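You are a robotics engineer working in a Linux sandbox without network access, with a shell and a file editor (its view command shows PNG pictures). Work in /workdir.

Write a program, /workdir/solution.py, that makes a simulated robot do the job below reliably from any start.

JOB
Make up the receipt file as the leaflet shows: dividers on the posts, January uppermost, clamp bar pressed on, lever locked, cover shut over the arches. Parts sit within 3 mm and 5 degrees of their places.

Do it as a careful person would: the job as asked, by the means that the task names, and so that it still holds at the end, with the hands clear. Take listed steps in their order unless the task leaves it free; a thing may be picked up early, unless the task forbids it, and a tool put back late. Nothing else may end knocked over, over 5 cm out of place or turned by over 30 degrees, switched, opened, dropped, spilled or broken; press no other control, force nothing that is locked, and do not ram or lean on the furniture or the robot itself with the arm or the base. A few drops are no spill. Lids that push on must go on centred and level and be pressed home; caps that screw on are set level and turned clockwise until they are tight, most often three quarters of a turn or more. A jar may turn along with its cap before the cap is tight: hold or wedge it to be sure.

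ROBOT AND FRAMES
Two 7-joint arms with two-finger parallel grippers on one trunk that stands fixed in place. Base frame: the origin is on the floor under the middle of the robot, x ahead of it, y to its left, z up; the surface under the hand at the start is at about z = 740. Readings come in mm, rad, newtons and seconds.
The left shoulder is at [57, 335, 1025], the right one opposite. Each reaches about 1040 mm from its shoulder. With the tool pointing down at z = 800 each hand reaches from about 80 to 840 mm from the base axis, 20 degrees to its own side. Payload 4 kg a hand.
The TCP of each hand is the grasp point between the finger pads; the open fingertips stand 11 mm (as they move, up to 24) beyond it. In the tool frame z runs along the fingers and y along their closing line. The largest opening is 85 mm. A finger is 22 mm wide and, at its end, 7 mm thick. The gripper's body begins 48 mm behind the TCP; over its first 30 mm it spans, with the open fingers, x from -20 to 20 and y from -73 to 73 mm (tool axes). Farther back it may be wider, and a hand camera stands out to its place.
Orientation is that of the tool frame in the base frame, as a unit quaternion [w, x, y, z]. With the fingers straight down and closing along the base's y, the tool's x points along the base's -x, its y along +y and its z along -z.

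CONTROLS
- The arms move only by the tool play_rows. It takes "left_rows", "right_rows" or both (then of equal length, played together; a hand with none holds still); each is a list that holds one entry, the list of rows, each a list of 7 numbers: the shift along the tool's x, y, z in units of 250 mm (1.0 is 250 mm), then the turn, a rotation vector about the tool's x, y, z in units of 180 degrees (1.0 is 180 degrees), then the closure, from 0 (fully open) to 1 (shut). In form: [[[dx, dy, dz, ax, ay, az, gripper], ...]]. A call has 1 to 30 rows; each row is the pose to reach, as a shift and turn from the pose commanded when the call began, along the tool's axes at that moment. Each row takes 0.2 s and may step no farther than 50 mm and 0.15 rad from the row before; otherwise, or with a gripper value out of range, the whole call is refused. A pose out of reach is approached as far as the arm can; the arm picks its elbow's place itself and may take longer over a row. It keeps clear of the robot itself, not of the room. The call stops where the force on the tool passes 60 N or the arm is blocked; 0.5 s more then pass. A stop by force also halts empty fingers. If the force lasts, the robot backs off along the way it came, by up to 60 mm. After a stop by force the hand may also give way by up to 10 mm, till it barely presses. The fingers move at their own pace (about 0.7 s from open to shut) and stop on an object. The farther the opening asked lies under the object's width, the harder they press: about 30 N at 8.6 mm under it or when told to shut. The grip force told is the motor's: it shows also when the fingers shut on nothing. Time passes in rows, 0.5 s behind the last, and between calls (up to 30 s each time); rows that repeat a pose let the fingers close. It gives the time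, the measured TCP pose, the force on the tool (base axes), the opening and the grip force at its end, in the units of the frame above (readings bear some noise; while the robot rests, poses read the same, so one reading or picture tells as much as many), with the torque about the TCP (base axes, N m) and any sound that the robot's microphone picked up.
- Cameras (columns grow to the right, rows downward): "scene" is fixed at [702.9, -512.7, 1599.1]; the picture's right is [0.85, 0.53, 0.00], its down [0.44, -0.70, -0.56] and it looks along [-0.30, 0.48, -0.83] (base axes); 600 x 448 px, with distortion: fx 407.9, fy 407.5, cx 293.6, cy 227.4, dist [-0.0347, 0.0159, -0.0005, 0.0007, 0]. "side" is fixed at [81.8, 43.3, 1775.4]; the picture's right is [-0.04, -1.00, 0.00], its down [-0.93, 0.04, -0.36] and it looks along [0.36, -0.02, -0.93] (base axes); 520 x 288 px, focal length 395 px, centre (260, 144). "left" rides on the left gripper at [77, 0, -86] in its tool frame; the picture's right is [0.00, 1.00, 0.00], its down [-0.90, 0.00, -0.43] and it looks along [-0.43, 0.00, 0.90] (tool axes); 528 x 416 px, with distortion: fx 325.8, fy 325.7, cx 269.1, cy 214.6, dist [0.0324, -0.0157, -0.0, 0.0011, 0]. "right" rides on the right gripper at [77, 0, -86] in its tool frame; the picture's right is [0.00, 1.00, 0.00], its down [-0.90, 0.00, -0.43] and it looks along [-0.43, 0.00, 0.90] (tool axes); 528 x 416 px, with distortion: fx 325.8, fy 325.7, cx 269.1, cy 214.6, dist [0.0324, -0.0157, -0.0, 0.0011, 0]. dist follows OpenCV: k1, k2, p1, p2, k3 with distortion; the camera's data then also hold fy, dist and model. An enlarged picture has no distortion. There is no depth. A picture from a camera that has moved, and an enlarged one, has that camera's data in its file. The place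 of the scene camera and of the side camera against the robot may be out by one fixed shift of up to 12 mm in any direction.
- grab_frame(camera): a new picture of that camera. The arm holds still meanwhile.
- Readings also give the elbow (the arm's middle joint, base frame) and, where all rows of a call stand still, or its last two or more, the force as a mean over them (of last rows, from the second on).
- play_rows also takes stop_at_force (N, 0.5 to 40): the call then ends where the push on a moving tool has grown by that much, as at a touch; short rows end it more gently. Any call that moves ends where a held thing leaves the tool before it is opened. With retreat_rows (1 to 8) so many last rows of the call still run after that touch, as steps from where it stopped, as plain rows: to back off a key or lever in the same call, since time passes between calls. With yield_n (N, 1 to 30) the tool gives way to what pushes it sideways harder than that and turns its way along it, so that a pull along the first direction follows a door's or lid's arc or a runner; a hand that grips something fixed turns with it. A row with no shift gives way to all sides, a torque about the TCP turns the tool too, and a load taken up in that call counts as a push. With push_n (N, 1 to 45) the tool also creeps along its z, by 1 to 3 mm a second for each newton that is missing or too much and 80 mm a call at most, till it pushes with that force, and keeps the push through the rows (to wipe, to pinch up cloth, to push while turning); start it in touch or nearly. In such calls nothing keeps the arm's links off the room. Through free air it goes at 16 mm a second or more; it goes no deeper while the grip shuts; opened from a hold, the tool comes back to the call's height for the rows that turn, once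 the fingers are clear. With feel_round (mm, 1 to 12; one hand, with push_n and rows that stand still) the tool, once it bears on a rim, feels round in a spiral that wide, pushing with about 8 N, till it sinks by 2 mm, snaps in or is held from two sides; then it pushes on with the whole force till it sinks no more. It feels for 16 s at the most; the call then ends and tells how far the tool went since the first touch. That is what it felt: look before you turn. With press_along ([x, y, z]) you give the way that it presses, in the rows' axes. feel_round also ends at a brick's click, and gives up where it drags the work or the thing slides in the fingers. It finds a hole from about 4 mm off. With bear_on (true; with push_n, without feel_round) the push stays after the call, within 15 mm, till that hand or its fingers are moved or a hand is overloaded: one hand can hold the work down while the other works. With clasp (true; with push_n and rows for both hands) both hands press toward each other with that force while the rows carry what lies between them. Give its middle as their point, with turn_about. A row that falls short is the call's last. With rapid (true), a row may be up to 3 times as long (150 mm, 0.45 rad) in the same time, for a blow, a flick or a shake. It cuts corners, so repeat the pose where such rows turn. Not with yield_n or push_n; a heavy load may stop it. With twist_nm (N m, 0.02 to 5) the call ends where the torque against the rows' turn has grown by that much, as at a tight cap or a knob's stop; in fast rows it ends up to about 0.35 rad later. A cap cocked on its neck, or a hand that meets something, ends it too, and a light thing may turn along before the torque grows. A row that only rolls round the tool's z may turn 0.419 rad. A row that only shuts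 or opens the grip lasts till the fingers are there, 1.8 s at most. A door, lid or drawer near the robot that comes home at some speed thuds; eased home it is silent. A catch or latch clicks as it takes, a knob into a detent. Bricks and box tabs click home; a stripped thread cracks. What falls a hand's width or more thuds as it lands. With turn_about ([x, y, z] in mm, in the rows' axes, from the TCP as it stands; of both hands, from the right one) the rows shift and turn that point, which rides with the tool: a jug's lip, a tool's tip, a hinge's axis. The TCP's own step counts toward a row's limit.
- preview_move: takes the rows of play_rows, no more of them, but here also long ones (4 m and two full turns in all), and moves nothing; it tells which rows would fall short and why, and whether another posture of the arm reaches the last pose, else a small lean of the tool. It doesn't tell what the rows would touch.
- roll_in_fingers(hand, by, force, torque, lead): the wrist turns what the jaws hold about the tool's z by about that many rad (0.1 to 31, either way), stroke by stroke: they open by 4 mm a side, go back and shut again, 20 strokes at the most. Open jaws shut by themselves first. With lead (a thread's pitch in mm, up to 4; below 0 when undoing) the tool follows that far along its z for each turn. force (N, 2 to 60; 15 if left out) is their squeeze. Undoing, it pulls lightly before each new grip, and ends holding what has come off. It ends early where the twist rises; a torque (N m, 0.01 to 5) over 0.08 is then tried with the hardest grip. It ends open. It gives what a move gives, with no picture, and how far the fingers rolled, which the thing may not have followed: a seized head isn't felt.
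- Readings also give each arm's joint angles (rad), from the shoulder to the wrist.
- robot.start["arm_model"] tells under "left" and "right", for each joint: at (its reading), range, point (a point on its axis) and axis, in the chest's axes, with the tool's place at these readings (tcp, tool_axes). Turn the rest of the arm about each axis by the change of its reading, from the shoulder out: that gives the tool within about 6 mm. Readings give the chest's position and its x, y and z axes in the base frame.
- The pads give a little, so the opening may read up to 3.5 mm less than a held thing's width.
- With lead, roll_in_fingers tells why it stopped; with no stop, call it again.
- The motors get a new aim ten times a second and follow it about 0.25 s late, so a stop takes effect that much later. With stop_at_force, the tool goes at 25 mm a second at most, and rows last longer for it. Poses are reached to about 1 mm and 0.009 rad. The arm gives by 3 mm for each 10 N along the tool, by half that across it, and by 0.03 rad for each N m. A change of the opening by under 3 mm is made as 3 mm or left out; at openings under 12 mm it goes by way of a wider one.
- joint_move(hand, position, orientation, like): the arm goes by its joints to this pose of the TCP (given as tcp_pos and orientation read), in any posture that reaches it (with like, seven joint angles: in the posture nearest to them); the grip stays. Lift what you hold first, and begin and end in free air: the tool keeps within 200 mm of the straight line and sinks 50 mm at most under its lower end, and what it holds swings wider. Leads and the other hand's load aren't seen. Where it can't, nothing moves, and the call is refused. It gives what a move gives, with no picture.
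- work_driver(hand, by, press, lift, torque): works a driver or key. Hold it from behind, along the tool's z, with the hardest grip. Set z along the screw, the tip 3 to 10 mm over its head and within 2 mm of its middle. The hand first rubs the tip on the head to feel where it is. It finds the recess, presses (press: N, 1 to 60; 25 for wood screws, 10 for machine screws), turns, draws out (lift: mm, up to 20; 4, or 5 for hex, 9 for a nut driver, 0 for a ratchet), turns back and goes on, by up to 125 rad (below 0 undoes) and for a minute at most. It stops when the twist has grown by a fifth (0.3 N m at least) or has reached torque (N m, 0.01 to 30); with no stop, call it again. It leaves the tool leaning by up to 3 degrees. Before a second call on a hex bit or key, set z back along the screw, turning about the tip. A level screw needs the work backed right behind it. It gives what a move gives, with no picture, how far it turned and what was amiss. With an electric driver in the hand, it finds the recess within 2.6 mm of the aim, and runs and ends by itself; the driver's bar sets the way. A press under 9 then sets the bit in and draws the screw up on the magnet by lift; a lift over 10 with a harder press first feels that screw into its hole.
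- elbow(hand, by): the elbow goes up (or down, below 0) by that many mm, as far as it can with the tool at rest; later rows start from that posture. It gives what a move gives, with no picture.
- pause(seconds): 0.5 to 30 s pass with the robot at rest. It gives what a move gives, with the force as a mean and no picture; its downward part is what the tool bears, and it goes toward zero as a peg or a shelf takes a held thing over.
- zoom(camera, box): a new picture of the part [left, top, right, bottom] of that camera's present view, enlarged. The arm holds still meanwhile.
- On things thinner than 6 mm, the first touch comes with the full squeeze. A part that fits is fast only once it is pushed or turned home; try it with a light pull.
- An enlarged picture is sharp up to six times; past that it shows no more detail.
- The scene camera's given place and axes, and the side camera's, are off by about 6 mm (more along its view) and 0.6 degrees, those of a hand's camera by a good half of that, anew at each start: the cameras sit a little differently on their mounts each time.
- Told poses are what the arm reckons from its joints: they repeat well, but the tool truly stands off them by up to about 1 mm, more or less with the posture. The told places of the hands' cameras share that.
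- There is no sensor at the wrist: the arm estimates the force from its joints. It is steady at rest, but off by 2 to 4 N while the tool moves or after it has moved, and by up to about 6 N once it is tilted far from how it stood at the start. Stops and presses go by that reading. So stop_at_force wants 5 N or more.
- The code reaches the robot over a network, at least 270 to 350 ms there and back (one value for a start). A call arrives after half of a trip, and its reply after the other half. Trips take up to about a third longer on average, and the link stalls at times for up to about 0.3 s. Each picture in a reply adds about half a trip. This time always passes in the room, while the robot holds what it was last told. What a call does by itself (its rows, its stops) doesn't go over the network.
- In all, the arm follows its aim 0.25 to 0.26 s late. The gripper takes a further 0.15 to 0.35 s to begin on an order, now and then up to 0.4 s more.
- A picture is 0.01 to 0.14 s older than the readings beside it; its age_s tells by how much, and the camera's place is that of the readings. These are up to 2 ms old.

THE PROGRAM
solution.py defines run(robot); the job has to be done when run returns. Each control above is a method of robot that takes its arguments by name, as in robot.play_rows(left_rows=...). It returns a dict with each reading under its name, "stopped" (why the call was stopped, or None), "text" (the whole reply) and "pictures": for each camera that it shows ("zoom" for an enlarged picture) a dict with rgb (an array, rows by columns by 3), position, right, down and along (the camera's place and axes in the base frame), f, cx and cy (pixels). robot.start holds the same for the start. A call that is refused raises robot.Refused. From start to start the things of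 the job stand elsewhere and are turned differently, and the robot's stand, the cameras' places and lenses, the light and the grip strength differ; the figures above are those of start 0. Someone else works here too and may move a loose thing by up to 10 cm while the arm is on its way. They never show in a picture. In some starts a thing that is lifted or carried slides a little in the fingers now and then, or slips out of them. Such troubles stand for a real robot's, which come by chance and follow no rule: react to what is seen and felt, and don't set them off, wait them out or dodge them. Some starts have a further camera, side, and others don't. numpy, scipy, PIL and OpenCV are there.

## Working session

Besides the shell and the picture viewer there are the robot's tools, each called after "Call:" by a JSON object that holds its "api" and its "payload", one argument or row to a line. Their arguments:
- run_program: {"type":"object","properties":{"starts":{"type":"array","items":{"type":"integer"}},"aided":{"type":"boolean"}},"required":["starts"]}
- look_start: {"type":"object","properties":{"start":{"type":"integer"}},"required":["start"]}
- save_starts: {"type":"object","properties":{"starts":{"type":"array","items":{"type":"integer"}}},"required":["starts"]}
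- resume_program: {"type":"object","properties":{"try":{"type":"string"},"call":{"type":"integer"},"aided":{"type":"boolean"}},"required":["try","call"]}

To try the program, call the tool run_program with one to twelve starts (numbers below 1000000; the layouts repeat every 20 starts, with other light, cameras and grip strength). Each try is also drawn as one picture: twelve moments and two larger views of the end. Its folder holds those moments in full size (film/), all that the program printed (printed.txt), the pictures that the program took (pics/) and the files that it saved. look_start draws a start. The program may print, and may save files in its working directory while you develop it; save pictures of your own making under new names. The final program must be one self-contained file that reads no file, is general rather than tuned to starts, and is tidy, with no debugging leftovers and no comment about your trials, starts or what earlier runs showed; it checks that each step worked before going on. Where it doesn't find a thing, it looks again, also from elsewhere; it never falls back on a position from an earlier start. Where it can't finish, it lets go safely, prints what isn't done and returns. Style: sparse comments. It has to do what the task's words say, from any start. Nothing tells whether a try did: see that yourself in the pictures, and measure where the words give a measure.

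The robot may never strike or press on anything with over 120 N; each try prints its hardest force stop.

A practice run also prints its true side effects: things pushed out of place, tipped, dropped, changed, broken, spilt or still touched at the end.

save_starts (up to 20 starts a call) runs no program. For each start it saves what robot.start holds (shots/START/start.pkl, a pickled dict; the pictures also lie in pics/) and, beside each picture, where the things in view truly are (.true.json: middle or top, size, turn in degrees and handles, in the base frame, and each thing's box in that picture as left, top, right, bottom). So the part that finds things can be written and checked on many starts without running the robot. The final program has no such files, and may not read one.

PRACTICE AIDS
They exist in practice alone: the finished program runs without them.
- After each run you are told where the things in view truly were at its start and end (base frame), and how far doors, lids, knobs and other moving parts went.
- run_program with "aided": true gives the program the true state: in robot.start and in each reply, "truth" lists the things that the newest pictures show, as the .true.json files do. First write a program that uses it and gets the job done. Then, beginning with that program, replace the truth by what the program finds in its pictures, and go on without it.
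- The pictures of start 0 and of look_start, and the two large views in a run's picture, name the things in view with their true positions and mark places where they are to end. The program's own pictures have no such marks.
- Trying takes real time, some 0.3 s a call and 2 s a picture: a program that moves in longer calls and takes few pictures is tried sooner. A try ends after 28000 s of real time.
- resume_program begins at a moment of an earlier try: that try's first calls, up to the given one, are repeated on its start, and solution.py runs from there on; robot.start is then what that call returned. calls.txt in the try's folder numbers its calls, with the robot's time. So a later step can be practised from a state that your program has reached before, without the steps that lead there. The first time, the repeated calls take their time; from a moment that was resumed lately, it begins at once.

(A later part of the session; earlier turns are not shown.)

Call:
{"api": "run_program", "payload": {
  "starts": [80,81,82,83,84,85,87,89,90,97,98,99]
}}

```text
start 80: the program ran to its end; ended at 435 s after 214 calls; force stops 0; side effects: none; picture: runs/051_start80/film.png
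truly, at the start (base frame, mm): purple divider middle [535.0, 230.0, 822.0], turned -90.0 degrees; blue divider middle [601.0, 140.0, 822.0], turned -90.0 degrees; green divider middle [557.0, 200.0, 822.0], turned -90.0 degrees; pink divider middle [623.0, 110.0, 822.0], turned -90.0 degrees; orange divider middle [513.0, 260.0, 822.0], turned -90.0 degrees; yellow divider middle [579.0, 170.0, 822.0], turned -90.0 degrees; clamp bar middle [513.0, -116.0, 756.0], turned 168.0 degrees; receipt file lever middle [383.0, -6.0, 812.0], turned to 68.0 degrees (shut 0.0, open 68.0); receipt file arches middle [382.0, 23.0, 787.0], turned to 24.0 degrees (shut 0.0, open 25.0); receipt file middle [382.0, -107.0, 774.0], turned -90.0 degrees; receipt file spine middle [386.0, 70.0, 749.0], turned to 0.0 degrees (shut 90.0, open 0.0); filing board middle [465.0, 70.0, 758.0], turned -90.0 degrees; receipt file front board middle [382.0, 248.0, 749.0], turned to -0.0 degrees (shut 101.0, open 0.0); receipt file upper eyelet spring middle [384.0, 144.0, 750.0], slid to 0.0 (shut 0.0, open 2.0); receipt file leaflet middle [787.0, -186.0, 873.0], turned -89.0 degrees
truly, at the end (base frame, mm): purple divider middle [380.0, -122.0, 752.0], turned -91.0 degrees; blue divider middle [381.0, -121.0, 753.0], turned -90.0 degrees; green divider middle [381.0, -121.0, 754.0], turned -90.0 degrees; pink divider middle [381.0, -121.0, 755.0], turned -90.0 degrees; orange divider middle [381.0, -121.0, 756.0], turned -90.0 degrees; yellow divider middle [379.0, -122.0, 757.0], turned -91.0 degrees; clamp bar middle [382.0, -23.0, 768.0], turned 90.0 degrees; receipt file arches middle [382.0, 9.0, 785.0], turned to -0.0 degrees (shut 0.0, open 25.0); receipt file spine middle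 [386.0, 32.0, 785.0], turned to 92.5 degrees (shut 90.0, open 0.0); receipt file lever middle [352.0, -7.0, 766.0], turned to -0.0 degrees (shut 0.0, open 68.0); receipt file front board middle [382.0, -109.0, 787.0], turned to 100.6 degrees (shut 101.0, open 0.0); receipt file middle [382.0, -108.0, 774.0], turned -90.0 degrees; filing board middle [465.0, 70.0, 758.0], turned -90.0 degrees
truly, parts that move: receipt file lever turns from 0 (shut) to 68 (open) degrees: 68 at the start, -0 to 68 on the way, -0 at the end; receipt file arches turns from 0 (shut) to 25 (open) degrees: 24 at the start, -0 to 24 on the way, -0 at the end; receipt file spine turns from 90 (shut) to 0 (open) degrees: 0 at the start, 0 to 92.5 on the way, 92.5 at the end; receipt file front board turns from 101 (shut) to 0 (open) degrees: -0 at the start, -0 to 100.6 on the way, 100.6 at the end; receipt file upper eyelet spring slides from 0 (shut) to 2 (open) mm: 0 at the start, 0 to 0.1 on the way, -0 at the end; receipt file lower eyelet spring slides from 0 (shut) to 2 (open) mm: -0 at the start, -0 to -0 on the way, -0 at the end
The file is made up and shut.

start 81: the program ran to its end; ended at 446 s after 222 calls; force stops 0; side effects: none; picture: runs/051_start81/film.png
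truly, at the start (base frame, mm): purple divider middle [535.0, 180.0, 822.0], turned -90.0 degrees; blue divider middle [601.0, 90.0, 822.0], turned -90.0 degrees; green divider middle [557.0, 150.0, 822.0], turned -90.0 degrees; pink divider middle [623.0, 60.0, 822.0], turned -90.0 degrees; orange divider middle [513.0, 210.0, 822.0], turned -90.0 degrees; yellow divider middle [579.0, 120.0, 822.0], turned -90.0 degrees; clamp bar middle [583.0, -220.0, 756.0], turned -36.0 degrees; receipt file front board middle [382.0, 198.0, 749.0], turned to -0.0 degrees (shut 101.0, open 0.0); receipt file lever middle [383.0, -56.0, 812.0], turned to 68.0 degrees (shut 0.0, open 68.0); receipt file upper eyelet spring middle [384.0, 95.0, 750.0], slid to 0.0 (shut 0.0, open 2.0); receipt file lower eyelet spring middle [380.0, 95.0, 750.0], slid to -0.0 (shut 0.0, open 2.0); receipt file arches middle [382.0, -27.0, 787.0], turned to 24.0 degrees (shut 0.0, open 25.0); receipt file middle [382.0, -157.0, 774.0], turned -90.0 degrees; filing board middle [465.0, 20.0, 758.0], turned -90.0 degrees; receipt file spine middle [386.0, 20.0, 749.0], turned to 0.0 degrees (shut 90.0, open 0.0); receipt file leaflet middle [771.0, -261.0, 873.0], turned -92.0 degrees
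truly, at the end (base frame, mm): purple divider middle [384.0, -172.0, 752.0], turned -89.0 degrees; blue divider middle [382.0, -171.0, 753.0], turned -90.0 degrees; green divider middle [382.0, -171.0, 754.0], turned -90.0 degrees; pink divider middle [382.0, -171.0, 755.0], turned -90.0 degrees; orange divider middle [383.0, -171.0, 756.0], turned -90.0 degrees; yellow divider middle [380.0, -171.0, 757.0], turned -90.0 degrees; clamp bar middle [382.0, -72.0, 768.0], turned -90.0 degrees; receipt file arches middle [382.0, -41.0, 785.0], turned to -0.0 degrees (shut 0.0, open 25.0); receipt file spine middle [386.0, -17.0, 785.0], turned to 92.4 degrees (shut 90.0, open 0.0); receipt file lever middle [352.0, -56.0, 766.0], turned to -0.0 degrees (shut 0.0, open 68.0); receipt file front board middle [382.0, -158.0, 787.0], turned to 100.7 degrees (shut 101.0, open 0.0); receipt file middle [382.0, -157.0, 774.0], turned -90.0 degrees; filing board middle [465.0, 20.0, 758.0], turned -90.0 degrees; receipt file leaflet middle [771.0, -261.0, 873.0], turned -92.0 degrees
truly, parts that move: receipt file front board turns from 101 (shut) to 0 (open) degrees: -0 at the start, -0 to 100.7 on the way, 100.7 at the end; receipt file lever turns from 0 (shut) to 68 (open) degrees: 68 at the start, -0 to 68 on the way, -0 at the end; receipt file upper eyelet spring slides from 0 (shut) to 2 (open) mm: 0 at the start, 0 to 0 on the way, 0 at the end; receipt file lower eyelet spring slides from 0 (shut) to 2 (open) mm: -0 at the start, -0 to -0 on the way, -0 at the end; receipt file arches turns from 0 (shut) to 25 (open) degrees: 24 at the start, -0 to 24 on the way, -0 at the end; receipt file spine turns from 90 (shut) to 0 (open) degrees: 0 at the start, 0 to 92.4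 on the way, 92.4 at the end
The file is made up and shut.

start 82: the program ran to its end; ended at 421 s after 210 calls; force stops 0; side effects: none; picture: runs/051_start82/film.png
truly, at the start (base frame, mm): purple divider middle [485.0, 130.0, 822.0], turned -90.0 degrees; blue divider middle [551.0, 40.0, 822.0], turned -90.0 degrees; green divider middle [507.0, 100.0, 822.0], turned -90.0 degrees; pink divider middle [573.0, 10.0, 822.0], turned -90.0 degrees; orange divider middle [463.0, 160.0, 822.0], turned -90.0 degrees; yellow divider middle [529.0, 70.0, 822.0], turned -90.0 degrees; clamp bar middle [544.0, -187.0, 756.0], turned -62.0 degrees; receipt file lever middle [333.0, -106.0, 812.0], turned to 68.0 degrees (shut 0.0, open 68.0); receipt file middle [332.0, -207.0, 774.0], turned -90.0 degrees; receipt file leaflet middle [736.0, -285.0, 873.0], turned -90.0 degrees; receipt file front board middle [332.0, 148.0, 749.0], turned to -0.0 degrees (shut 101.0, open 0.0); receipt file arches middle [332.0, -77.0, 787.0], turned to 24.0 degrees (shut 0.0, open 25.0); filing board middle [415.0, -30.0, 758.0], turned -90.0 degrees; receipt file lower eyelet spring middle [330.0, 45.0, 750.0], slid to -0.0 (shut 0.0, open 2.0); receipt file spine middle [336.0, -30.0, 749.0], turned to 0.0 degrees (shut 90.0, open 0.0)
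truly, at the end (base frame, mm): purple divider middle [330.0, -221.0, 752.0], turned -90.0 degrees; blue divider middle [331.0, -221.0, 753.0], turned -90.0 degrees; green divider middle [331.0, -221.0, 754.0], turned -90.0 degrees; pink divider middle [331.0, -221.0, 755.0], turned -90.0 degrees; orange divider middle [331.0, -221.0, 756.0], turned -90.0 degrees; yellow divider middle [331.0, -222.0, 757.0], turned -90.0 degrees; clamp bar middle [332.0, -123.0, 768.0], turned -89.0 degrees; receipt file arches middle [332.0, -91.0, 785.0], turned to -0.0 degrees (shut 0.0, open 25.0); receipt file spine middle [336.0, -68.0, 784.0], turned to 93.2 degrees (shut 90.0, open 0.0); receipt file lever middle [302.0, -107.0, 766.0], turned to -0.0 degrees (shut 0.0, open 68.0); receipt file front board middle [333.0, -210.0, 787.0], turned to 99.9 degrees (shut 101.0, open 0.0); receipt file middle [333.0, -208.0, 774.0], turned -90.0 degrees; filing board middle [415.0, -30.0, 758.0], turned -90.0 degrees
truly, parts that move: receipt file lever turns from 0 (shut) to 68 (open) degrees: 68 at the start, -0 to 68 on the way, -0 at the end; receipt file front board turns from 101 (shut) to 0 (open) degrees: -0 at the start, -0 to 99.9 on the way, 99.9 at the end; receipt file arches turns from 0 (shut) to 25 (open) degrees: 24 at the start, -0 to 24 on the way, -0 at the end; receipt file lower eyelet spring slides from 0 (shut) to 2 (open) mm: -0 at the start, -0 to -0 on the way, -0 at the end; receipt file spine turns from 90 (shut) to 0 (open) degrees: 0 at the start, 0 to 93.2 on the way, 93.2 at the end; receipt file upper eyelet spring slides from 0 (shut) to 2 (open) mm: 0 at the start, 0 to 0 on the way, 0 at the end
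The file is made up and shut.

start 83: the program ran to its end; ended at 497 s after 252 calls; force stops 0; side effects: none; picture: runs/051_start83/film.png
truly, at the start (base frame, mm): purple divider middle [535.0, 180.0, 822.0], turned -90.0 degrees; blue divider middle [601.0, 90.0, 822.0], turned -90.0 degrees; green divider middle [557.0, 150.0, 822.0], turned -90.0 degrees; pink divider middle [623.0, 60.0, 822.0], turned -90.0 degrees; orange divider middle [513.0, 210.0, 822.0], turned -90.0 degrees; yellow divider middle [579.0, 120.0, 822.0], turned -90.0 degrees; clamp bar middle [559.0, -194.0, 765.0], turned 143.0 degrees; receipt file lever middle [383.0, -56.0, 812.0], turned to 68.0 degrees (shut 0.0, open 68.0); receipt file arches middle [382.0, -27.0, 787.0], turned to 24.0 degrees (shut 0.0, open 25.0); receipt file middle [382.0, -157.0, 774.0], turned -90.0 degrees; receipt file front board middle [382.0, 198.0, 749.0], turned to -0.0 degrees (shut 101.0, open 0.0); receipt file leaflet middle [778.0, -244.0, 873.0], turned -92.0 degrees; filing board middle [465.0, 20.0, 758.0], turned -90.0 degrees; receipt file spine middle [386.0, 20.0, 749.0], turned to 0.0 degrees (shut 90.0, open 0.0); receipt file upper eyelet spring middle [384.0, 94.0, 750.0], slid to 0.0 (shut 0.0, open 2.0); receipt file lower eyelet spring middle [380.0, 94.0, 750.0], slid to -0.0 (shut 0.0, open 2.0)
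truly, at the end (base frame, mm): purple divider middle [380.0, -174.0, 752.0], turned -90.0 degrees; blue divider middle [379.0, -172.0, 753.0], turned -90.0 degrees; green divider middle [379.0, -172.0, 754.0], turned -90.0 degrees; pink divider middle [379.0, -172.0, 755.0], turned -90.0 degrees; orange divider middle [380.0, -172.0, 756.0], turned -90.0 degrees; yellow divider middle [380.0, -172.0, 757.0], turned -90.0 degrees; clamp bar middle [381.0, -73.0, 768.0], turned 90.0 degrees; receipt file arches middle [381.0, -42.0, 785.0], turned to -0.0 degrees (shut 0.0, open 25.0); receipt file spine middle [384.0, -18.0, 785.0], turned to 92.5 degrees (shut 90.0, open 0.0); receipt file lever middle [350.0, -57.0, 766.0], turned to -0.0 degrees (shut 0.0, open 68.0); receipt file front board middle [381.0, -159.0, 787.0], turned to 100.7 degrees (shut 101.0, open 0.0); receipt file middle [381.0, -158.0, 774.0], turned -90.0 degrees; filing board middle [465.0, 20.0, 758.0], turned -90.0 degrees
truly, parts that move: receipt file lever turns from 0 (shut) to 68 (open) degrees: 68 at the start, -0 to 68 on the way, -0 at the end; receipt file arches turns from 0 (shut) to 25 (open) degrees: 24 at the start, -0 to 24 on the way, -0 at the end; receipt file front board turns from 101 (shut) to 0 (open) degrees: -0 at the start, -0 to 100.7 on the way, 100.7 at the end; receipt file spine turns from 90 (shut) to 0 (open) degrees: 0 at the start, 0 to 92.5 on the way, 92.5 at the end; receipt file upper eyelet spring slides from 0 (shut) to 2 (open) mm: 0 at the start, 0 to 0 on the way, 0 at the end; receipt file lower eyelet spring slides from 0 (shut) to 2 (open) mm: -0 at the start, -0 to -0 on the way, -0 at the end
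The file is made up and shut.

start 84: the program ran to its end; ended at 425 s after 204 calls; force stops 0; side effects: none; picture: runs/051_start84/film.png
truly, at the start (base frame, mm): purple divider middle [585.0, 180.0, 822.0], turned -90.0 degrees; blue divider middle [651.0, 90.0, 822.0], turned -90.0 degrees; green divider middle [607.0, 150.0, 822.0], turned -90.0 degrees; pink divider middle [673.0, 60.0, 822.0], turned -90.0 degrees; orange divider middle [563.0, 210.0, 822.0], turned -90.0 degrees; yellow divider middle [629.0, 120.0, 822.0], turned -90.0 degrees; clamp bar middle [600.0, -224.0, 755.0], turned 110.0 degrees; receipt file lever middle [433.0, -56.0, 812.0], turned to 68.0 degrees (shut 0.0, open 68.0); receipt file middle [432.0, -157.0, 774.0], turned -90.0 degrees; receipt file arches middle [432.0, -27.0, 787.0], turned to 24.0 degrees (shut 0.0, open 25.0); receipt file front board middle [432.0, 198.0, 749.0], turned to -0.0 degrees (shut 101.0, open 0.0); receipt file leaflet middle [823.0, -222.0, 873.0], turned -91.0 degrees; filing board middle [515.0, 20.0, 758.0], turned -90.0 degrees; receipt file upper eyelet spring middle [434.0, 94.0, 750.0], slid to 0.0 (shut 0.0, open 2.0); receipt file lower eyelet spring middle [430.0, 94.0, 750.0], slid to -0.0 (shut 0.0, open 2.0); receipt file spine middle [436.0, 20.0, 749.0], turned to 0.0 degrees (shut 90.0, open 0.0)
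truly, at the end (base frame, mm): purple divider middle [433.0, -173.0, 752.0], turned -90.0 degrees; blue divider middle [433.0, -173.0, 753.0], turned -90.0 degrees; green divider middle [431.0, -171.0, 754.0], turned -90.0 degrees; pink divider middle [432.0, -171.0, 755.0], turned -90.0 degrees; orange divider middle [432.0, -170.0, 756.0], turned -90.0 degrees; yellow divider middle [430.0, -171.0, 757.0], turned -91.0 degrees; clamp bar middle [432.0, -72.0, 768.0], turned 90.0 degrees; receipt file arches middle [432.0, -41.0, 785.0], turned to -0.0 degrees (shut 0.0, open 25.0); receipt file spine middle [436.0, -17.0, 785.0], turned to 92.0 degrees (shut 90.0, open 0.0); receipt file lever middle [402.0, -56.0, 766.0], turned to -0.0 degrees (shut 0.0, open 68.0); receipt file front board middle [433.0, -157.0, 788.0], turned to 101.0 degrees (shut 101.0, open 0.0); receipt file middle [433.0, -157.0, 774.0], turned -90.0 degrees; filing board middle [515.0, 20.0, 758.0], turned -90.0 degrees
truly, parts that move: receipt file lever turns from 0 (shut) to 68 (open) degrees: 68 at the start, -0 to 68 on the way, -0 at the end; receipt file arches turns from 0 (shut) to 25 (open) degrees: 24 at the start, -0 to 24 on the way, -0 at the end; receipt file front board turns from 101 (shut) to 0 (open) degrees: -0 at the start, -0 to 101 on the way, 101 at the end; receipt file upper eyelet spring slides from 0 (shut) to 2 (open) mm: 0 at the start, 0 to 0 on the way, 0 at the end; receipt file lower eyelet spring slides from 0 (shut) to 2 (open) mm: -0 at the start, -0 to -0 on the way, -0 at the end; receipt file spine turns from 90 (shut) to 0 (open) degrees: 0 at the start, 0 to 92 on the way, 92 at the end
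The file is made up and shut.

start 85: the program ran to its end; ended at 415 s after 209 calls; force stops 0; side effects: none; picture: runs/051_start85/film.png
truly, at the start (base frame, mm): purple divider middle [535.0, 80.0, 822.0], turned -90.0 degrees; blue divider middle [601.0, -10.0, 822.0], turned -90.0 degrees; green divider middle [557.0, 50.0, 822.0], turned -90.0 degrees; pink divider middle [623.0, -40.0, 822.0], turned -90.0 degrees; orange divider middle [513.0, 110.0, 822.0], turned -90.0 degrees; yellow divider middle [579.0, 20.0, 822.0], turned -90.0 degrees; clamp bar middle [585.0, -273.0, 766.0], turned 177.0 degrees; receipt file lever middle [383.0, -156.0, 812.0], turned to 68.0 degrees (shut 0.0, open 68.0); receipt file front board middle [382.0, 98.0, 749.0], turned to -0.0 degrees (shut 101.0, open 0.0); receipt file arches middle [382.0, -127.0, 787.0], turned to 24.0 degrees (shut 0.0, open 25.0); receipt file upper eyelet spring middle [384.0, -5.0, 750.0], slid to 0.0 (shut 0.0, open 2.0); receipt file lower eyelet spring middle [380.0, -5.0, 750.0], slid to -0.0 (shut 0.0, open 2.0); receipt file middle [382.0, -257.0, 774.0], turned -90.0 degrees; filing board middle [465.0, -80.0, 758.0], turned -90.0 degrees; receipt file spine middle [386.0, -80.0, 749.0], turned to 0.0 degrees (shut 90.0, open 0.0)
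truly, at the end (base frame, mm): purple divider middle [383.0, -274.0, 752.0], turned -90.0 degrees; blue divider middle [382.0, -271.0, 753.0], turned -90.0 degrees; green divider middle [384.0, -274.0, 754.0], turned -90.0 degrees; pink divider middle [382.0, -273.0, 755.0], turned -91.0 degrees; orange divider middle [383.0, -272.0, 756.0], turned -90.0 degrees; yellow divider middle [381.0, -271.0, 757.0], turned -90.0 degrees; clamp bar middle [383.0, -172.0, 768.0], turned 90.0 degrees; receipt file arches middle [382.0, -141.0, 785.0], turned to 0.0 degrees (shut 0.0, open 25.0); receipt file spine middle [386.0, -118.0, 784.0], turned to 93.3 degrees (shut 90.0, open 0.0); receipt file lever middle [352.0, -157.0, 766.0], turned to -0.0 degrees (shut 0.0, open 68.0); receipt file front board middle [383.0, -260.0, 787.0], turned to 99.8 degrees (shut 101.0, open 0.0); receipt file middle [383.0, -258.0, 774.0], turned -90.0 degrees; filing board middle [465.0, -80.0, 758.0], turned -90.0 degrees
truly, parts that move: receipt file lever turns from 0 (shut) to 68 (open) degrees: 68 at the start, -0 to 68 on the way, -0 at the end; receipt file front board turns from 101 (shut) to 0 (open) degrees: -0 at the start, -0 to 99.8 on the way, 99.8 at the end; receipt file arches turns from 0 (shut) to 25 (open) degrees: 24 at the start, -0 to 24 on the way, 0 at the end; receipt file upper eyelet spring slides from 0 (shut) to 2 (open) mm: 0 at the start, 0 to 0 on the way, 0 at the end; receipt file lower eyelet spring slides from 0 (shut) to 2 (open) mm: -0 at the start, -0 to -0 on the way, -0 at the end; receipt file spine turns from 90 (shut) to 0 (open) degrees: 0 at the start, 0 to 93.3 on the way, 93.3 at the end
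The file is made up and shut.

start 87: the program ran to its end; ended at 466 s after 234 calls; force stops 0; side effects: none; picture: runs/051_start87/film.png
truly, at the start (base frame, mm): purple divider middle [585.0, 180.0, 822.0], turned -90.0 degrees; blue divider middle [651.0, 90.0, 822.0], turned -90.0 degrees; green divider middle [607.0, 150.0, 822.0], turned -90.0 degrees; pink divider middle [673.0, 60.0, 822.0], turned -90.0 degrees; orange divider middle [563.0, 210.0, 822.0], turned -90.0 degrees; yellow divider middle [629.0, 120.0, 822.0], turned -90.0 degrees; clamp bar middle [635.0, -100.0, 756.0], turned 76.0 degrees; receipt file lever middle [433.0, -56.0, 812.0], turned to 68.0 degrees (shut 0.0, open 68.0); receipt file front board middle [432.0, 198.0, 749.0], turned to -0.0 degrees (shut 101.0, open 0.0); receipt file middle [432.0, -157.0, 774.0], turned -90.0 degrees; receipt file arches middle [432.0, -27.0, 787.0], turned to 24.0 degrees (shut 0.0, open 25.0); receipt file upper eyelet spring middle [434.0, 94.0, 750.0], slid to 0.0 (shut 0.0, open 2.0); receipt file spine middle [436.0, 20.0, 749.0], turned to 0.0 degrees (shut 90.0, open 0.0); filing board middle [515.0, 20.0, 758.0], turned -90.0 degrees; receipt file leaflet middle [827.0, -257.0, 873.0], turned -88.0 degrees
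truly, at the end (base frame, mm): purple divider middle [433.0, -173.0, 752.0], turned -90.0 degrees; blue divider middle [433.0, -173.0, 753.0], turned -90.0 degrees; green divider middle [433.0, -173.0, 754.0], turned -90.0 degrees; pink divider middle [433.0, -173.0, 755.0], turned -90.0 degrees; orange divider middle [433.0, -171.0, 756.0], turned -90.0 degrees; yellow divider middle [432.0, -173.0, 757.0], turned -90.0 degrees; clamp bar middle [433.0, -72.0, 768.0], turned -89.0 degrees; receipt file arches middle [433.0, -41.0, 785.0], turned to 0.0 degrees (shut 0.0, open 25.0); receipt file spine middle [436.0, -18.0, 784.0], turned to 93.3 degrees (shut 90.0, open 0.0); receipt file lever middle [402.0, -57.0, 766.0], turned to -0.0 degrees (shut 0.0, open 68.0); receipt file front board middle [433.0, -159.0, 787.0], turned to 99.7 degrees (shut 101.0, open 0.0); receipt file middle [433.0, -158.0, 774.0], turned -90.0 degrees; filing board middle [515.0, 20.0, 758.0], turned -90.0 degrees
truly, parts that move: receipt file lever turns from 0 (shut) to 68 (open) degrees: 68 at the start, -0 to 68 on the way, -0 at the end; receipt file front board turns from 101 (shut) to 0 (open) degrees: -0 at the start, -0 to 99.7 on the way, 99.7 at the end; receipt file arches turns from 0 (shut) to 25 (open) degrees: 24 at the start, -0 to 24 on the way, 0 at the end; receipt file upper eyelet spring slides from 0 (shut) to 2 (open) mm: 0 at the start, 0 to 0 on the way, 0 at the end; receipt file spine turns from 90 (shut) to 0 (open) degrees: 0 at the start, 0 to 93.3 on the way, 93.3 at the end; receipt file lower eyelet spring slides from 0 (shut) to 2 (open) mm: -0 at the start, -0 to -0 on the way, -0 at the end
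The file is made up and shut.

start 89: the program ran to its end; ended at 412 s after 201 calls; force stops 0; side effects: none; picture: runs/051_start89/film.png
truly, at the start (base frame, mm): purple divider middle [535.0, 180.0, 822.0], turned -90.0 degrees; blue divider middle [601.0, 90.0, 822.0], turned -90.0 degrees; green divider middle [557.0, 150.0, 822.0], turned -90.0 degrees; pink divider middle [623.0, 60.0, 822.0], turned -90.0 degrees; orange divider middle [513.0, 210.0, 822.0], turned -90.0 degrees; yellow divider middle [579.0, 120.0, 822.0], turned -90.0 degrees; clamp bar middle [603.0, -228.0, 756.0], turned -107.0 degrees; receipt file lever middle [383.0, -56.0, 812.0], turned to 68.0 degrees (shut 0.0, open 68.0); receipt file middle [382.0, -157.0, 774.0], turned -90.0 degrees; receipt file arches middle [382.0, -27.0, 787.0], turned to 24.0 degrees (shut 0.0, open 25.0); receipt file leaflet middle [777.0, -215.0, 873.0], turned -90.0 degrees; receipt file front board middle [382.0, 198.0, 749.0], turned to -0.0 degrees (shut 101.0, open 0.0); filing board middle [465.0, 20.0, 758.0], turned -90.0 degrees; receipt file spine middle [386.0, 20.0, 749.0], turned to 0.0 degrees (shut 90.0, open 0.0)
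truly, at the end (base frame, mm): purple divider middle [381.0, -171.0, 752.0], turned -90.0 degrees; blue divider middle [381.0, -171.0, 753.0], turned -90.0 degrees; green divider middle [381.0, -171.0, 754.0], turned -90.0 degrees; pink divider middle [381.0, -171.0, 755.0], turned -90.0 degrees; orange divider middle [381.0, -171.0, 756.0], turned -90.0 degrees; yellow divider middle [381.0, -171.0, 757.0], turned -90.0 degrees; clamp bar middle [382.0, -71.0, 768.0], turned 90.0 degrees; receipt file arches middle [382.0, -40.0, 785.0], turned to -0.0 degrees (shut 0.0, open 25.0); receipt file spine middle [386.0, -17.0, 784.0], turned to 92.9 degrees (shut 90.0, open 0.0); receipt file lever middle [351.0, -56.0, 766.0], turned to -0.0 degrees (shut 0.0, open 68.0); receipt file front board middle [381.0, -158.0, 787.0], turned to 100.3 degrees (shut 101.0, open 0.0); receipt file middle [381.0, -157.0, 774.0], turned -90.0 degrees; filing board middle [465.0, 20.0, 758.0], turned -90.0 degrees
truly, parts that move: receipt file lever turns from 0 (shut) to 68 (open) degrees: 68 at the start, -0 to 68 on the way, -0 at the end; receipt file arches turns from 0 (shut) to 25 (open) degrees: 24 at the start, -0 to 24 on the way, -0 at the end; receipt file front board turns from 101 (shut) to 0 (open) degrees: -0 at the start, -0 to 100.3 on the way, 100.3 at the end; receipt file spine turns from 90 (shut) to 0 (open) degrees: 0 at the start, 0 to 92.9 on the way, 92.9 at the end; receipt file lower eyelet spring slides from 0 (shut) to 2 (open) mm: -0 at the start, -0 to -0 on the way, -0 at the end; receipt file upper eyelet spring slides from 0 (shut) to 2 (open) mm: 0 at the start, 0 to 0.1 on the way, -0 at the end
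The file is made up and shut.

start 90: the program ran to its end; ended at 408 s after 205 calls; force stops 0; side effects: none; picture: runs/051_start90/film.png
truly, at the start (base frame, mm): purple divider middle [485.0, 80.0, 822.0], turned -90.0 degrees; blue divider middle [551.0, -10.0, 822.0], turned -90.0 degrees; green divider middle [507.0, 50.0, 822.0], turned -90.0 degrees; pink divider middle [573.0, -40.0, 822.0], turned -90.0 degrees; orange divider middle [463.0, 110.0, 822.0], turned -90.0 degrees; yellow divider middle [529.0, 20.0, 822.0], turned -90.0 degrees; clamp bar middle [554.0, -246.0, 762.0], turned -123.0 degrees; receipt file lever middle [333.0, -156.0, 812.0], turned to 68.0 degrees (shut 0.0, open 68.0); receipt file arches middle [332.0, -127.0, 787.0], turned to 24.0 degrees (shut 0.0, open 25.0); receipt file leaflet middle [728.0, -308.0, 873.0], turned -89.0 degrees; receipt file middle [332.0, -257.0, 774.0], turned -90.0 degrees; receipt file front board middle [332.0, 98.0, 749.0], turned to -0.0 degrees (shut 101.0, open 0.0); filing board middle [415.0, -80.0, 758.0], turned -90.0 degrees; receipt file spine middle [336.0, -80.0, 749.0], turned to 0.0 degrees (shut 90.0, open 0.0)
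truly, at the end (base frame, mm): purple divider middle [331.0, -271.0, 752.0], turned -90.0 degrees; blue divider middle [331.0, -271.0, 753.0], turned -90.0 degrees; green divider middle [331.0, -271.0, 754.0], turned -90.0 degrees; pink divider middle [332.0, -271.0, 755.0], turned -90.0 degrees; orange divider middle [331.0, -271.0, 756.0], turned -90.0 degrees; yellow divider middle [330.0, -272.0, 757.0], turned -91.0 degrees; clamp bar middle [332.0, -172.0, 768.0], turned 91.0 degrees; receipt file arches middle [332.0, -141.0, 785.0], turned to -0.0 degrees (shut 0.0, open 25.0); receipt file spine middle [336.0, -118.0, 784.0], turned to 92.7 degrees (shut 90.0, open 0.0); receipt file lever middle [302.0, -157.0, 766.0], turned to -0.0 degrees (shut 0.0, open 68.0); receipt file front board middle [332.0, -259.0, 787.0], turned to 100.3 degrees (shut 101.0, open 0.0); receipt file middle [332.0, -258.0, 774.0], turned -90.0 degrees; filing board middle [415.0, -80.0, 758.0], turned -90.0 degrees
truly, parts that move: receipt file lever turns from 0 (shut) to 68 (open) degrees: 68 at the start, -0 to 68 on the way, -0 at the end; receipt file arches turns from 0 (shut) to 25 (open) degrees: 24 at the start, -0 to 24 on the way, -0 at the end; receipt file front board turns from 101 (shut) to 0 (open) degrees: -0 at the start, -0 to 100.3 on the way, 100.3 at the end; receipt file spine turns from 90 (shut) to 0 (open) degrees: 0 at the start, 0 to 92.7 on the way, 92.7 at the end; receipt file lower eyelet spring slides from 0 (shut) to 2 (open) mm: -0 at the start, -0 to -0 on the way, -0 at the end; receipt file upper eyelet spring slides from 0 (shut) to 2 (open) mm: 0 at the start, 0 to 0 on the way, 0 at the end
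The file is made up and shut.

start 97: the program ran to its end; ended at 441 s after 223 calls; force stops 0; side effects: none; picture: runs/051_start97/film.png
truly, at the start (base frame, mm): purple divider middle [585.0, 130.0, 822.0], turned -90.0 degrees; blue divider middle [651.0, 40.0, 822.0], turned -90.0 degrees; green divider middle [607.0, 100.0, 822.0], turned -90.0 degrees; pink divider middle [673.0, 10.0, 822.0], turned -90.0 degrees; orange divider middle [563.0, 160.0, 822.0], turned -90.0 degrees; yellow divider middle [629.0, 70.0, 822.0], turned -90.0 degrees; clamp bar middle [648.0, -213.0, 756.0], turned -82.0 degrees; receipt file lever middle [433.0, -106.0, 812.0], turned to 68.0 degrees (shut 0.0, open 68.0); receipt file arches middle [432.0, -77.0, 787.0], turned to 24.0 degrees (shut 0.0, open 25.0); receipt file middle [432.0, -207.0, 774.0], turned -90.0 degrees; receipt file front board middle [432.0, 148.0, 749.0], turned to -0.0 degrees (shut 101.0, open 0.0); receipt file spine middle [436.0, -30.0, 749.0], turned to 0.0 degrees (shut 90.0, open 0.0); filing board middle [515.0, -30.0, 758.0], turned -90.0 degrees; receipt file upper eyelet spring middle [434.0, 45.0, 750.0], slid to 0.0 (shut 0.0, open 2.0)
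truly, at the end (base frame, mm): purple divider middle [432.0, -221.0, 752.0], turned -90.0 degrees; blue divider middle [432.0, -221.0, 753.0], turned -90.0 degrees; green divider middle [432.0, -221.0, 754.0], turned -90.0 degrees; pink divider middle [432.0, -221.0, 755.0], turned -90.0 degrees; orange divider middle [432.0, -221.0, 756.0], turned -90.0 degrees; yellow divider middle [432.0, -221.0, 757.0], turned -90.0 degrees; clamp bar middle [433.0, -122.0, 768.0], turned -90.0 degrees; receipt file arches middle [433.0, -91.0, 785.0], turned to -0.0 degrees (shut 0.0, open 25.0); receipt file spine middle [436.0, -68.0, 784.0], turned to 92.8 degrees (shut 90.0, open 0.0); receipt file lever middle [402.0, -106.0, 766.0], turned to -0.0 degrees (shut 0.0, open 68.0); receipt file front board middle [433.0, -209.0, 787.0], turned to 100.3 degrees (shut 101.0, open 0.0); receipt file middle [433.0, -207.0, 774.0], turned -90.0 degrees; filing board middle [515.0, -30.0, 758.0], turned -90.0 degrees
truly, parts that move: receipt file lever turns from 0 (shut) to 68 (open) degrees: 68 at the start, -0 to 68 on the way, -0 at the end; receipt file arches turns from 0 (shut) to 25 (open) degrees: 24 at the start, -0 to 24 on the way, -0 at the end; receipt file front board turns from 101 (shut) to 0 (open) degrees: -0 at the start, -0 to 100.3 on the way, 100.3 at the end; receipt file spine turns from 90 (shut) to 0 (open) degrees: 0 at the start, 0 to 92.8 on the way, 92.8 at the end; receipt file upper eyelet spring slides from 0 (shut) to 2 (open) mm: 0 at the start, 0 to 0 on the way, 0 at the end; receipt file lower eyelet spring slides from 0 (shut) to 2 (open) mm: -0 at the start, -0 to -0 on the way, -0 at the end
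The file is made up and shut.

start 98: the program ran to its end; ended at 406 s after 206 calls; force stops 0; side effects: none; picture: runs/051_start98/film.png
truly, at the start (base frame, mm): purple divider middle [535.0, 180.0, 822.0], turned -90.0 degrees; blue divider middle [601.0, 90.0, 822.0], turned -90.0 degrees; green divider middle [557.0, 150.0, 822.0], turned -90.0 degrees; pink divider middle [623.0, 60.0, 822.0], turned -90.0 degrees; orange divider middle [513.0, 210.0, 822.0], turned -90.0 degrees; yellow divider middle [579.0, 120.0, 822.0], turned -90.0 degrees; clamp bar middle [552.0, -197.0, 764.0], turned -120.0 degrees; receipt file lever middle [383.0, -56.0, 812.0], turned to 68.0 degrees (shut 0.0, open 68.0); receipt file arches middle [382.0, -27.0, 787.0], turned to 24.0 degrees (shut 0.0, open 25.0); receipt file front board middle [382.0, 198.0, 749.0], turned to -0.0 degrees (shut 101.0, open 0.0); receipt file middle [382.0, -157.0, 774.0], turned -90.0 degrees; receipt file upper eyelet spring middle [384.0, 95.0, 750.0], slid to 0.0 (shut 0.0, open 2.0); receipt file lower eyelet spring middle [380.0, 95.0, 750.0], slid to -0.0 (shut 0.0, open 2.0); receipt file spine middle [386.0, 20.0, 749.0], turned to 0.0 degrees (shut 90.0, open 0.0); filing board middle [465.0, 20.0, 758.0], turned -90.0 degrees; receipt file leaflet middle [775.0, -255.0, 873.0], turned -90.0 degrees
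truly, at the end (base frame, mm): purple divider middle [381.0, -170.0, 752.0], turned -90.0 degrees; blue divider middle [381.0, -170.0, 753.0], turned -90.0 degrees; green divider middle [382.0, -170.0, 754.0], turned -90.0 degrees; pink divider middle [382.0, -170.0, 755.0], turned -90.0 degrees; orange divider middle [382.0, -170.0, 756.0], turned -90.0 degrees; yellow divider middle [380.0, -170.0, 757.0], turned -91.0 degrees; clamp bar middle [383.0, -71.0, 768.0], turned 90.0 degrees; receipt file arches middle [383.0, -40.0, 785.0], turned to -0.0 degrees (shut 0.0, open 25.0); receipt file spine middle [386.0, -17.0, 785.0], turned to 92.3 degrees (shut 90.0, open 0.0); receipt file lever middle [352.0, -56.0, 766.0], turned to -0.0 degrees (shut 0.0, open 68.0); receipt file front board middle [383.0, -157.0, 787.0], turned to 100.8 degrees (shut 101.0, open 0.0); receipt file middle [383.0, -157.0, 774.0], turned -90.0 degrees; filing board middle [465.0, 20.0, 758.0], turned -90.0 degrees
truly, parts that move: receipt file lever turns from 0 (shut) to 68 (open) degrees: 68 at the start, -0 to 68 on the way, -0 at the end; receipt file arches turns from 0 (shut) to 25 (open) degrees: 24 at the start, -0 to 24 on the way, -0 at the end; receipt file front board turns from 101 (shut) to 0 (open) degrees: -0 at the start, -0 to 100.8 on the way, 100.8 at the end; receipt file upper eyelet spring slides from 0 (shut) to 2 (open) mm: 0 at the start, 0 to 0 on the way, 0 at the end; receipt file lower eyelet spring slides from 0 (shut) to 2 (open) mm: -0 at the start, -0 to -0 on the way, -0 at the end; receipt file spine turns from 90 (shut) to 0 (open) degrees: 0 at the start, 0 to 92.3 on the way, 92.3 at the end
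The file is made up and shut.

start 99: the program ran to its end; ended at 425 s after 205 calls; force stops 0; side effects: none; picture: runs/051_start99/film.png
truly, at the start (base frame, mm): purple divider middle [485.0, 180.0, 822.0], turned -90.0 degrees; blue divider middle [551.0, 90.0, 822.0], turned -90.0 degrees; green divider middle [507.0, 150.0, 822.0], turned -90.0 degrees; pink divider middle [573.0, 60.0, 822.0], turned -90.0 degrees; orange divider middle [463.0, 210.0, 822.0], turned -90.0 degrees; yellow divider middle [529.0, 120.0, 822.0], turned -90.0 degrees; clamp bar middle [517.0, -203.0, 764.0], turned 35.0 degrees; receipt file lever middle [333.0, -56.0, 812.0], turned to 68.0 degrees (shut 0.0, open 68.0); receipt file arches middle [332.0, -27.0, 787.0], turned to 24.0 degrees (shut 0.0, open 25.0); receipt file middle [332.0, -157.0, 774.0], turned -90.0 degrees; receipt file front board middle [332.0, 198.0, 749.0], turned to -0.0 degrees (shut 101.0, open 0.0); filing board middle [415.0, 20.0, 758.0], turned -90.0 degrees; receipt file spine middle [336.0, 20.0, 749.0], turned to 0.0 degrees (shut 90.0, open 0.0); receipt file leaflet middle [720.0, -233.0, 873.0], turned -88.0 degrees
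truly, at the end (base frame, mm): purple divider middle [332.0, -173.0, 752.0], turned -90.0 degrees; blue divider middle [331.0, -171.0, 753.0], turned -90.0 degrees; green divider middle [331.0, -171.0, 754.0], turned -90.0 degrees; pink divider middle [331.0, -171.0, 755.0], turned -90.0 degrees; orange divider middle [331.0, -171.0, 756.0], turned -90.0 degrees; yellow divider middle [331.0, -171.0, 757.0], turned -90.0 degrees; clamp bar middle [332.0, -72.0, 768.0], turned -90.0 degrees; receipt file arches middle [332.0, -41.0, 785.0], turned to -0.0 degrees (shut 0.0, open 25.0); receipt file spine middle [336.0, -18.0, 785.0], turned to 92.5 degrees (shut 90.0, open 0.0); receipt file lever middle [302.0, -56.0, 766.0], turned to -0.0 degrees (shut 0.0, open 68.0); receipt file front board middle [332.0, -158.0, 787.0], turned to 100.6 degrees (shut 101.0, open 0.0); receipt file middle [332.0, -158.0, 774.0], turned -90.0 degrees; filing board middle [415.0, 20.0, 758.0], turned -90.0 degrees
truly, parts that move: receipt file lever turns from 0 (shut) to 68 (open) degrees: 68 at the start, -0 to 68 on the way, -0 at the end; receipt file arches turns from 0 (shut) to 25 (open) degrees: 24 at the start, -0 to 24 on the way, -0 at the end; receipt file front board turns from 101 (shut) to 0 (open) degrees: -0 at the start, -0 to 100.6 on the way, 100.6 at the end; receipt file spine turns from 90 (shut) to 0 (open) degrees: 0 at the start, 0 to 92.5 on the way, 92.5 at the end; receipt file upper eyelet spring slides from 0 (shut) to 2 (open) mm: 0 at the start, 0 to 0 on the way, 0 at the end; receipt file lower eyelet spring slides from 0 (shut) to 2 (open) mm: -0 at the start, -0 to 0.1 on the way, 0 at the end
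The file is made up and shut.
```

```bash
cd /workdir; python st.py 051 | cut -c1-260; ls runs/051_start80; grep TRUTH runs/050_start66/log.txt | cut -c1-700; for s in 80 82 84 98; do echo $s; grep -B3 "DONE file_divider" runs/051_start$s/log.txt | grep fit_sheet | sed 's/.*\] \([a-z]*\) .*->/\1/' | tr '\n' ' ' | sed 's/, /,/g'; echo; done
```

```text
051_start80 nudge 0 fitbar 1 plate 3 ffNone 0 lever 0 raise 1 shutchk 1 spot:ye[-11,-8,0]+4
051_start81 nudge 2 fitbar 1 plate 3 ffNone 0 lever 0 raise 1 shutchk 1 spot:or[11,6,-3]-4 fit_:or[0,0,-1]-2
051_start82 nudge 0 fitbar 1 plate 3 ffNone 0 lever 0 raise 1 shutchk 1
051_start83 nudge 0 fitbar 1 plate 3 ffNone 0 lever 0 raise 1 shutchk 1 115.2 r draw_divider:868 [172.6, 129.2, 192.0] d [0.1, 0.1, 0.1] F [0.7, -1.2, 1.1] w 0.0  moved:green[ -1. -52.   0.] moved:green[ 0. 46.  0.] 184.0 r draw_divider:871 [80.0, -219.6, 110.
051_start84 nudge 0 fitbar 1 plate 3 ffNone 0 lever 0 raise 1 shutchk 1
051_start85 nudge 0 fitbar 1 plate 3 ffNone 0 lever 0 raise 1 shutchk 1 spot:gr[-13,-4,0]+4
051_start87 nudge 0 fitbar 1 plate 3 ffNone 0 lever 0 raise 1 shutchk 1 31.6 r draw_divider:868 [152.4, 159.0, 192.0] d [-0.4, 0.1, -0.3] F [0.0, -1.2, 0.6] w 0.0 spot:or[-15,-7,-1]+5
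051_start89 nudge 0 fitbar 1 plate 3 ffNone 0 lever 0 raise 1 shutchk 1
051_start90 nudge 0 fitbar 1 plate 3 ffNone 0 lever 0 raise 1 shutchk 1 spot:pu[-8,-4,0]+3 spot:ye[-10,-7,0]+4
051_start97 nudge 0 fitbar 1 plate 3 ffNone 0 lever 0 raise 1 shutchk 1 31.1 r draw_divider:868 [151.6, 159.0, 192.0] d [-0.4, 0.2, -0.1] F [0.8, -2.1, -0.6] w 0. moved:green[ 0. 64.  0.]
051_start98 nudge 0 fitbar 1 plate 3 ffNone 0 lever 0 raise 1 shutchk 1
051_start99 nudge 0 fitbar 1 plate 3 ffNone 0 lever 0 raise 1 shutchk 1
calls.txt
film
film.png
log.txt
pics
printed.txt
solution.py
state.pk
v
TRUTH mount_bar purple [382.0, -320.0, 752.0] -90.0 0; blue [382.0, -320.0, 753.0] -90.0 0; green [382.0, -320.0, 754.0] -89.0 0; pink [383.0, -320.0, 755.0] -89.0 0; orange [383.0, -320.0, 756.0] -89.0 0; yellow [383.0, -320.0, 757.0] -90.0 0; clamp bar [383.0, -221.0, 768.0] 90.0 0; rf lever 68.0; rf [383.0, -306.0, 774.0] -90.0 0; rf arches 24.0; rf spine 0.0; filing board [465.0, -130.0, 758.0] -90.0 0; rf lower eyelet spring -0.0; rf upper eyelet spring 0.0; rf front board -0.0
TRUTH lock_lever purple [382.0, -320.0, 752.0] -90.0 0; blue [382.0, -320.0, 753.0] -90.0 0; green [383.0, -320.0, 754.0] -89.0 0; pink [383.0, -320.0, 755.0] -89.0 0; orange [384.0, -320.0, 756.0] -89.0 0; yellow [383.0, -320.0, 757.0] -90.0 0; clamp bar [383.0, -221.0, 768.0] 90.0 0; rf [383.0, -306.0, 774.0] -90.0 0; rf lever -0.0; rf arches -0.0; rf spine 0.0; filing board [465.0, -130.0, 758.0] -90.0 0; rf upper eyelet spring 0.0; rf lower eyelet spring -0.0; rf front board -0.0
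TRUTH shut_cover purple [382.0, -321.0, 752.0] -90.0 0; blue [382.0, -321.0, 753.0] -90.0 0; green [382.0, -321.0, 754.0] -89.0 0; pink [383.0, -321.0, 755.0] -89.0 0; orange [383.0, -321.0, 756.0] -89.0 0; yellow [383.0, -321.0, 757.0] -90.0 0; clamp bar [382.0, -222.0, 768.0] 90.0 0; rf lower eyelet spring 0.0; rf upper eyelet spring -0.0; rf arches -0.0; rf spine 91.3; rf lever -0.0; rf front board 101.8; rf [383.0, -307.0, 774.0] -90.0 0; filing board [465.0, -130.0, 758.0] -90.0 0
80
purple [0.1,-1.3,1.3] rv[0.0,0.0,-0.1]   blue [-0.4,0.5,2.7] rv[0.0,0.0,-0.1]   green [-0.5,0.7,3.6] rv[0.0,0.0,0.0]   pink [-0.7,0.5,5.6] rv[0.0,0.0,-0.1]   orange [-0.7,0.5,6.2] rv[0.0,0.0,-0.1]   yellow [-0.8,0.4,7.8] rv[0.0,0.0,-0.2]   
82
purple [-0.9,0.8,0.6] rv[0.0,0.0,0.0]   blue [-0.7,0.3,2.9] rv[0.0,0.0,-0.3]   green [-0.7,0.3,2.9] rv[0.0,0.0,-0.3]   pink [-0.7,0.5,5.6] rv[0.0,0.0,-0.3]   orange [-0.9,0.4,5.6] rv[0.0,0.0,-0.3]   yellow [-0.7,0.4,7.2] rv[0.0,0.0,-0.4]   
84
purple [0.4,-1.9,1.6] rv[0.0,0.0,-0.1]   blue [0.6,-1.9,2.9] rv[0.0,0.0,-0.1]   green [-0.3,-0.3,3.6] rv[0.0,0.0,-0.6]   pink [-0.5,0.4,5.4] rv[0.0,0.0,-0.2]   orange [-0.6,0.6,6.3] rv[0.0,0.0,-0.0]   yellow [-0.5,0.6,7.8] rv[0.0,0.0,-0.1]   
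98
purple [-0.7,0.5,0.9] rv[0.0,0.0,0.1]   blue [-0.8,0.8,2.6] rv[0.0,0.0,0.1]   green [-0.5,0.7,3.6] rv[0.0,0.0,-0.0]   pink [-0.8,1.0,6.0] rv[0.0,0.0,-0.0]   orange [-0.7,0.8,6.2] rv[0.0,0.0,-0.0]   yellow [-0.7,0.6,7.7] rv[0.0,0.0,-0.2]   
```

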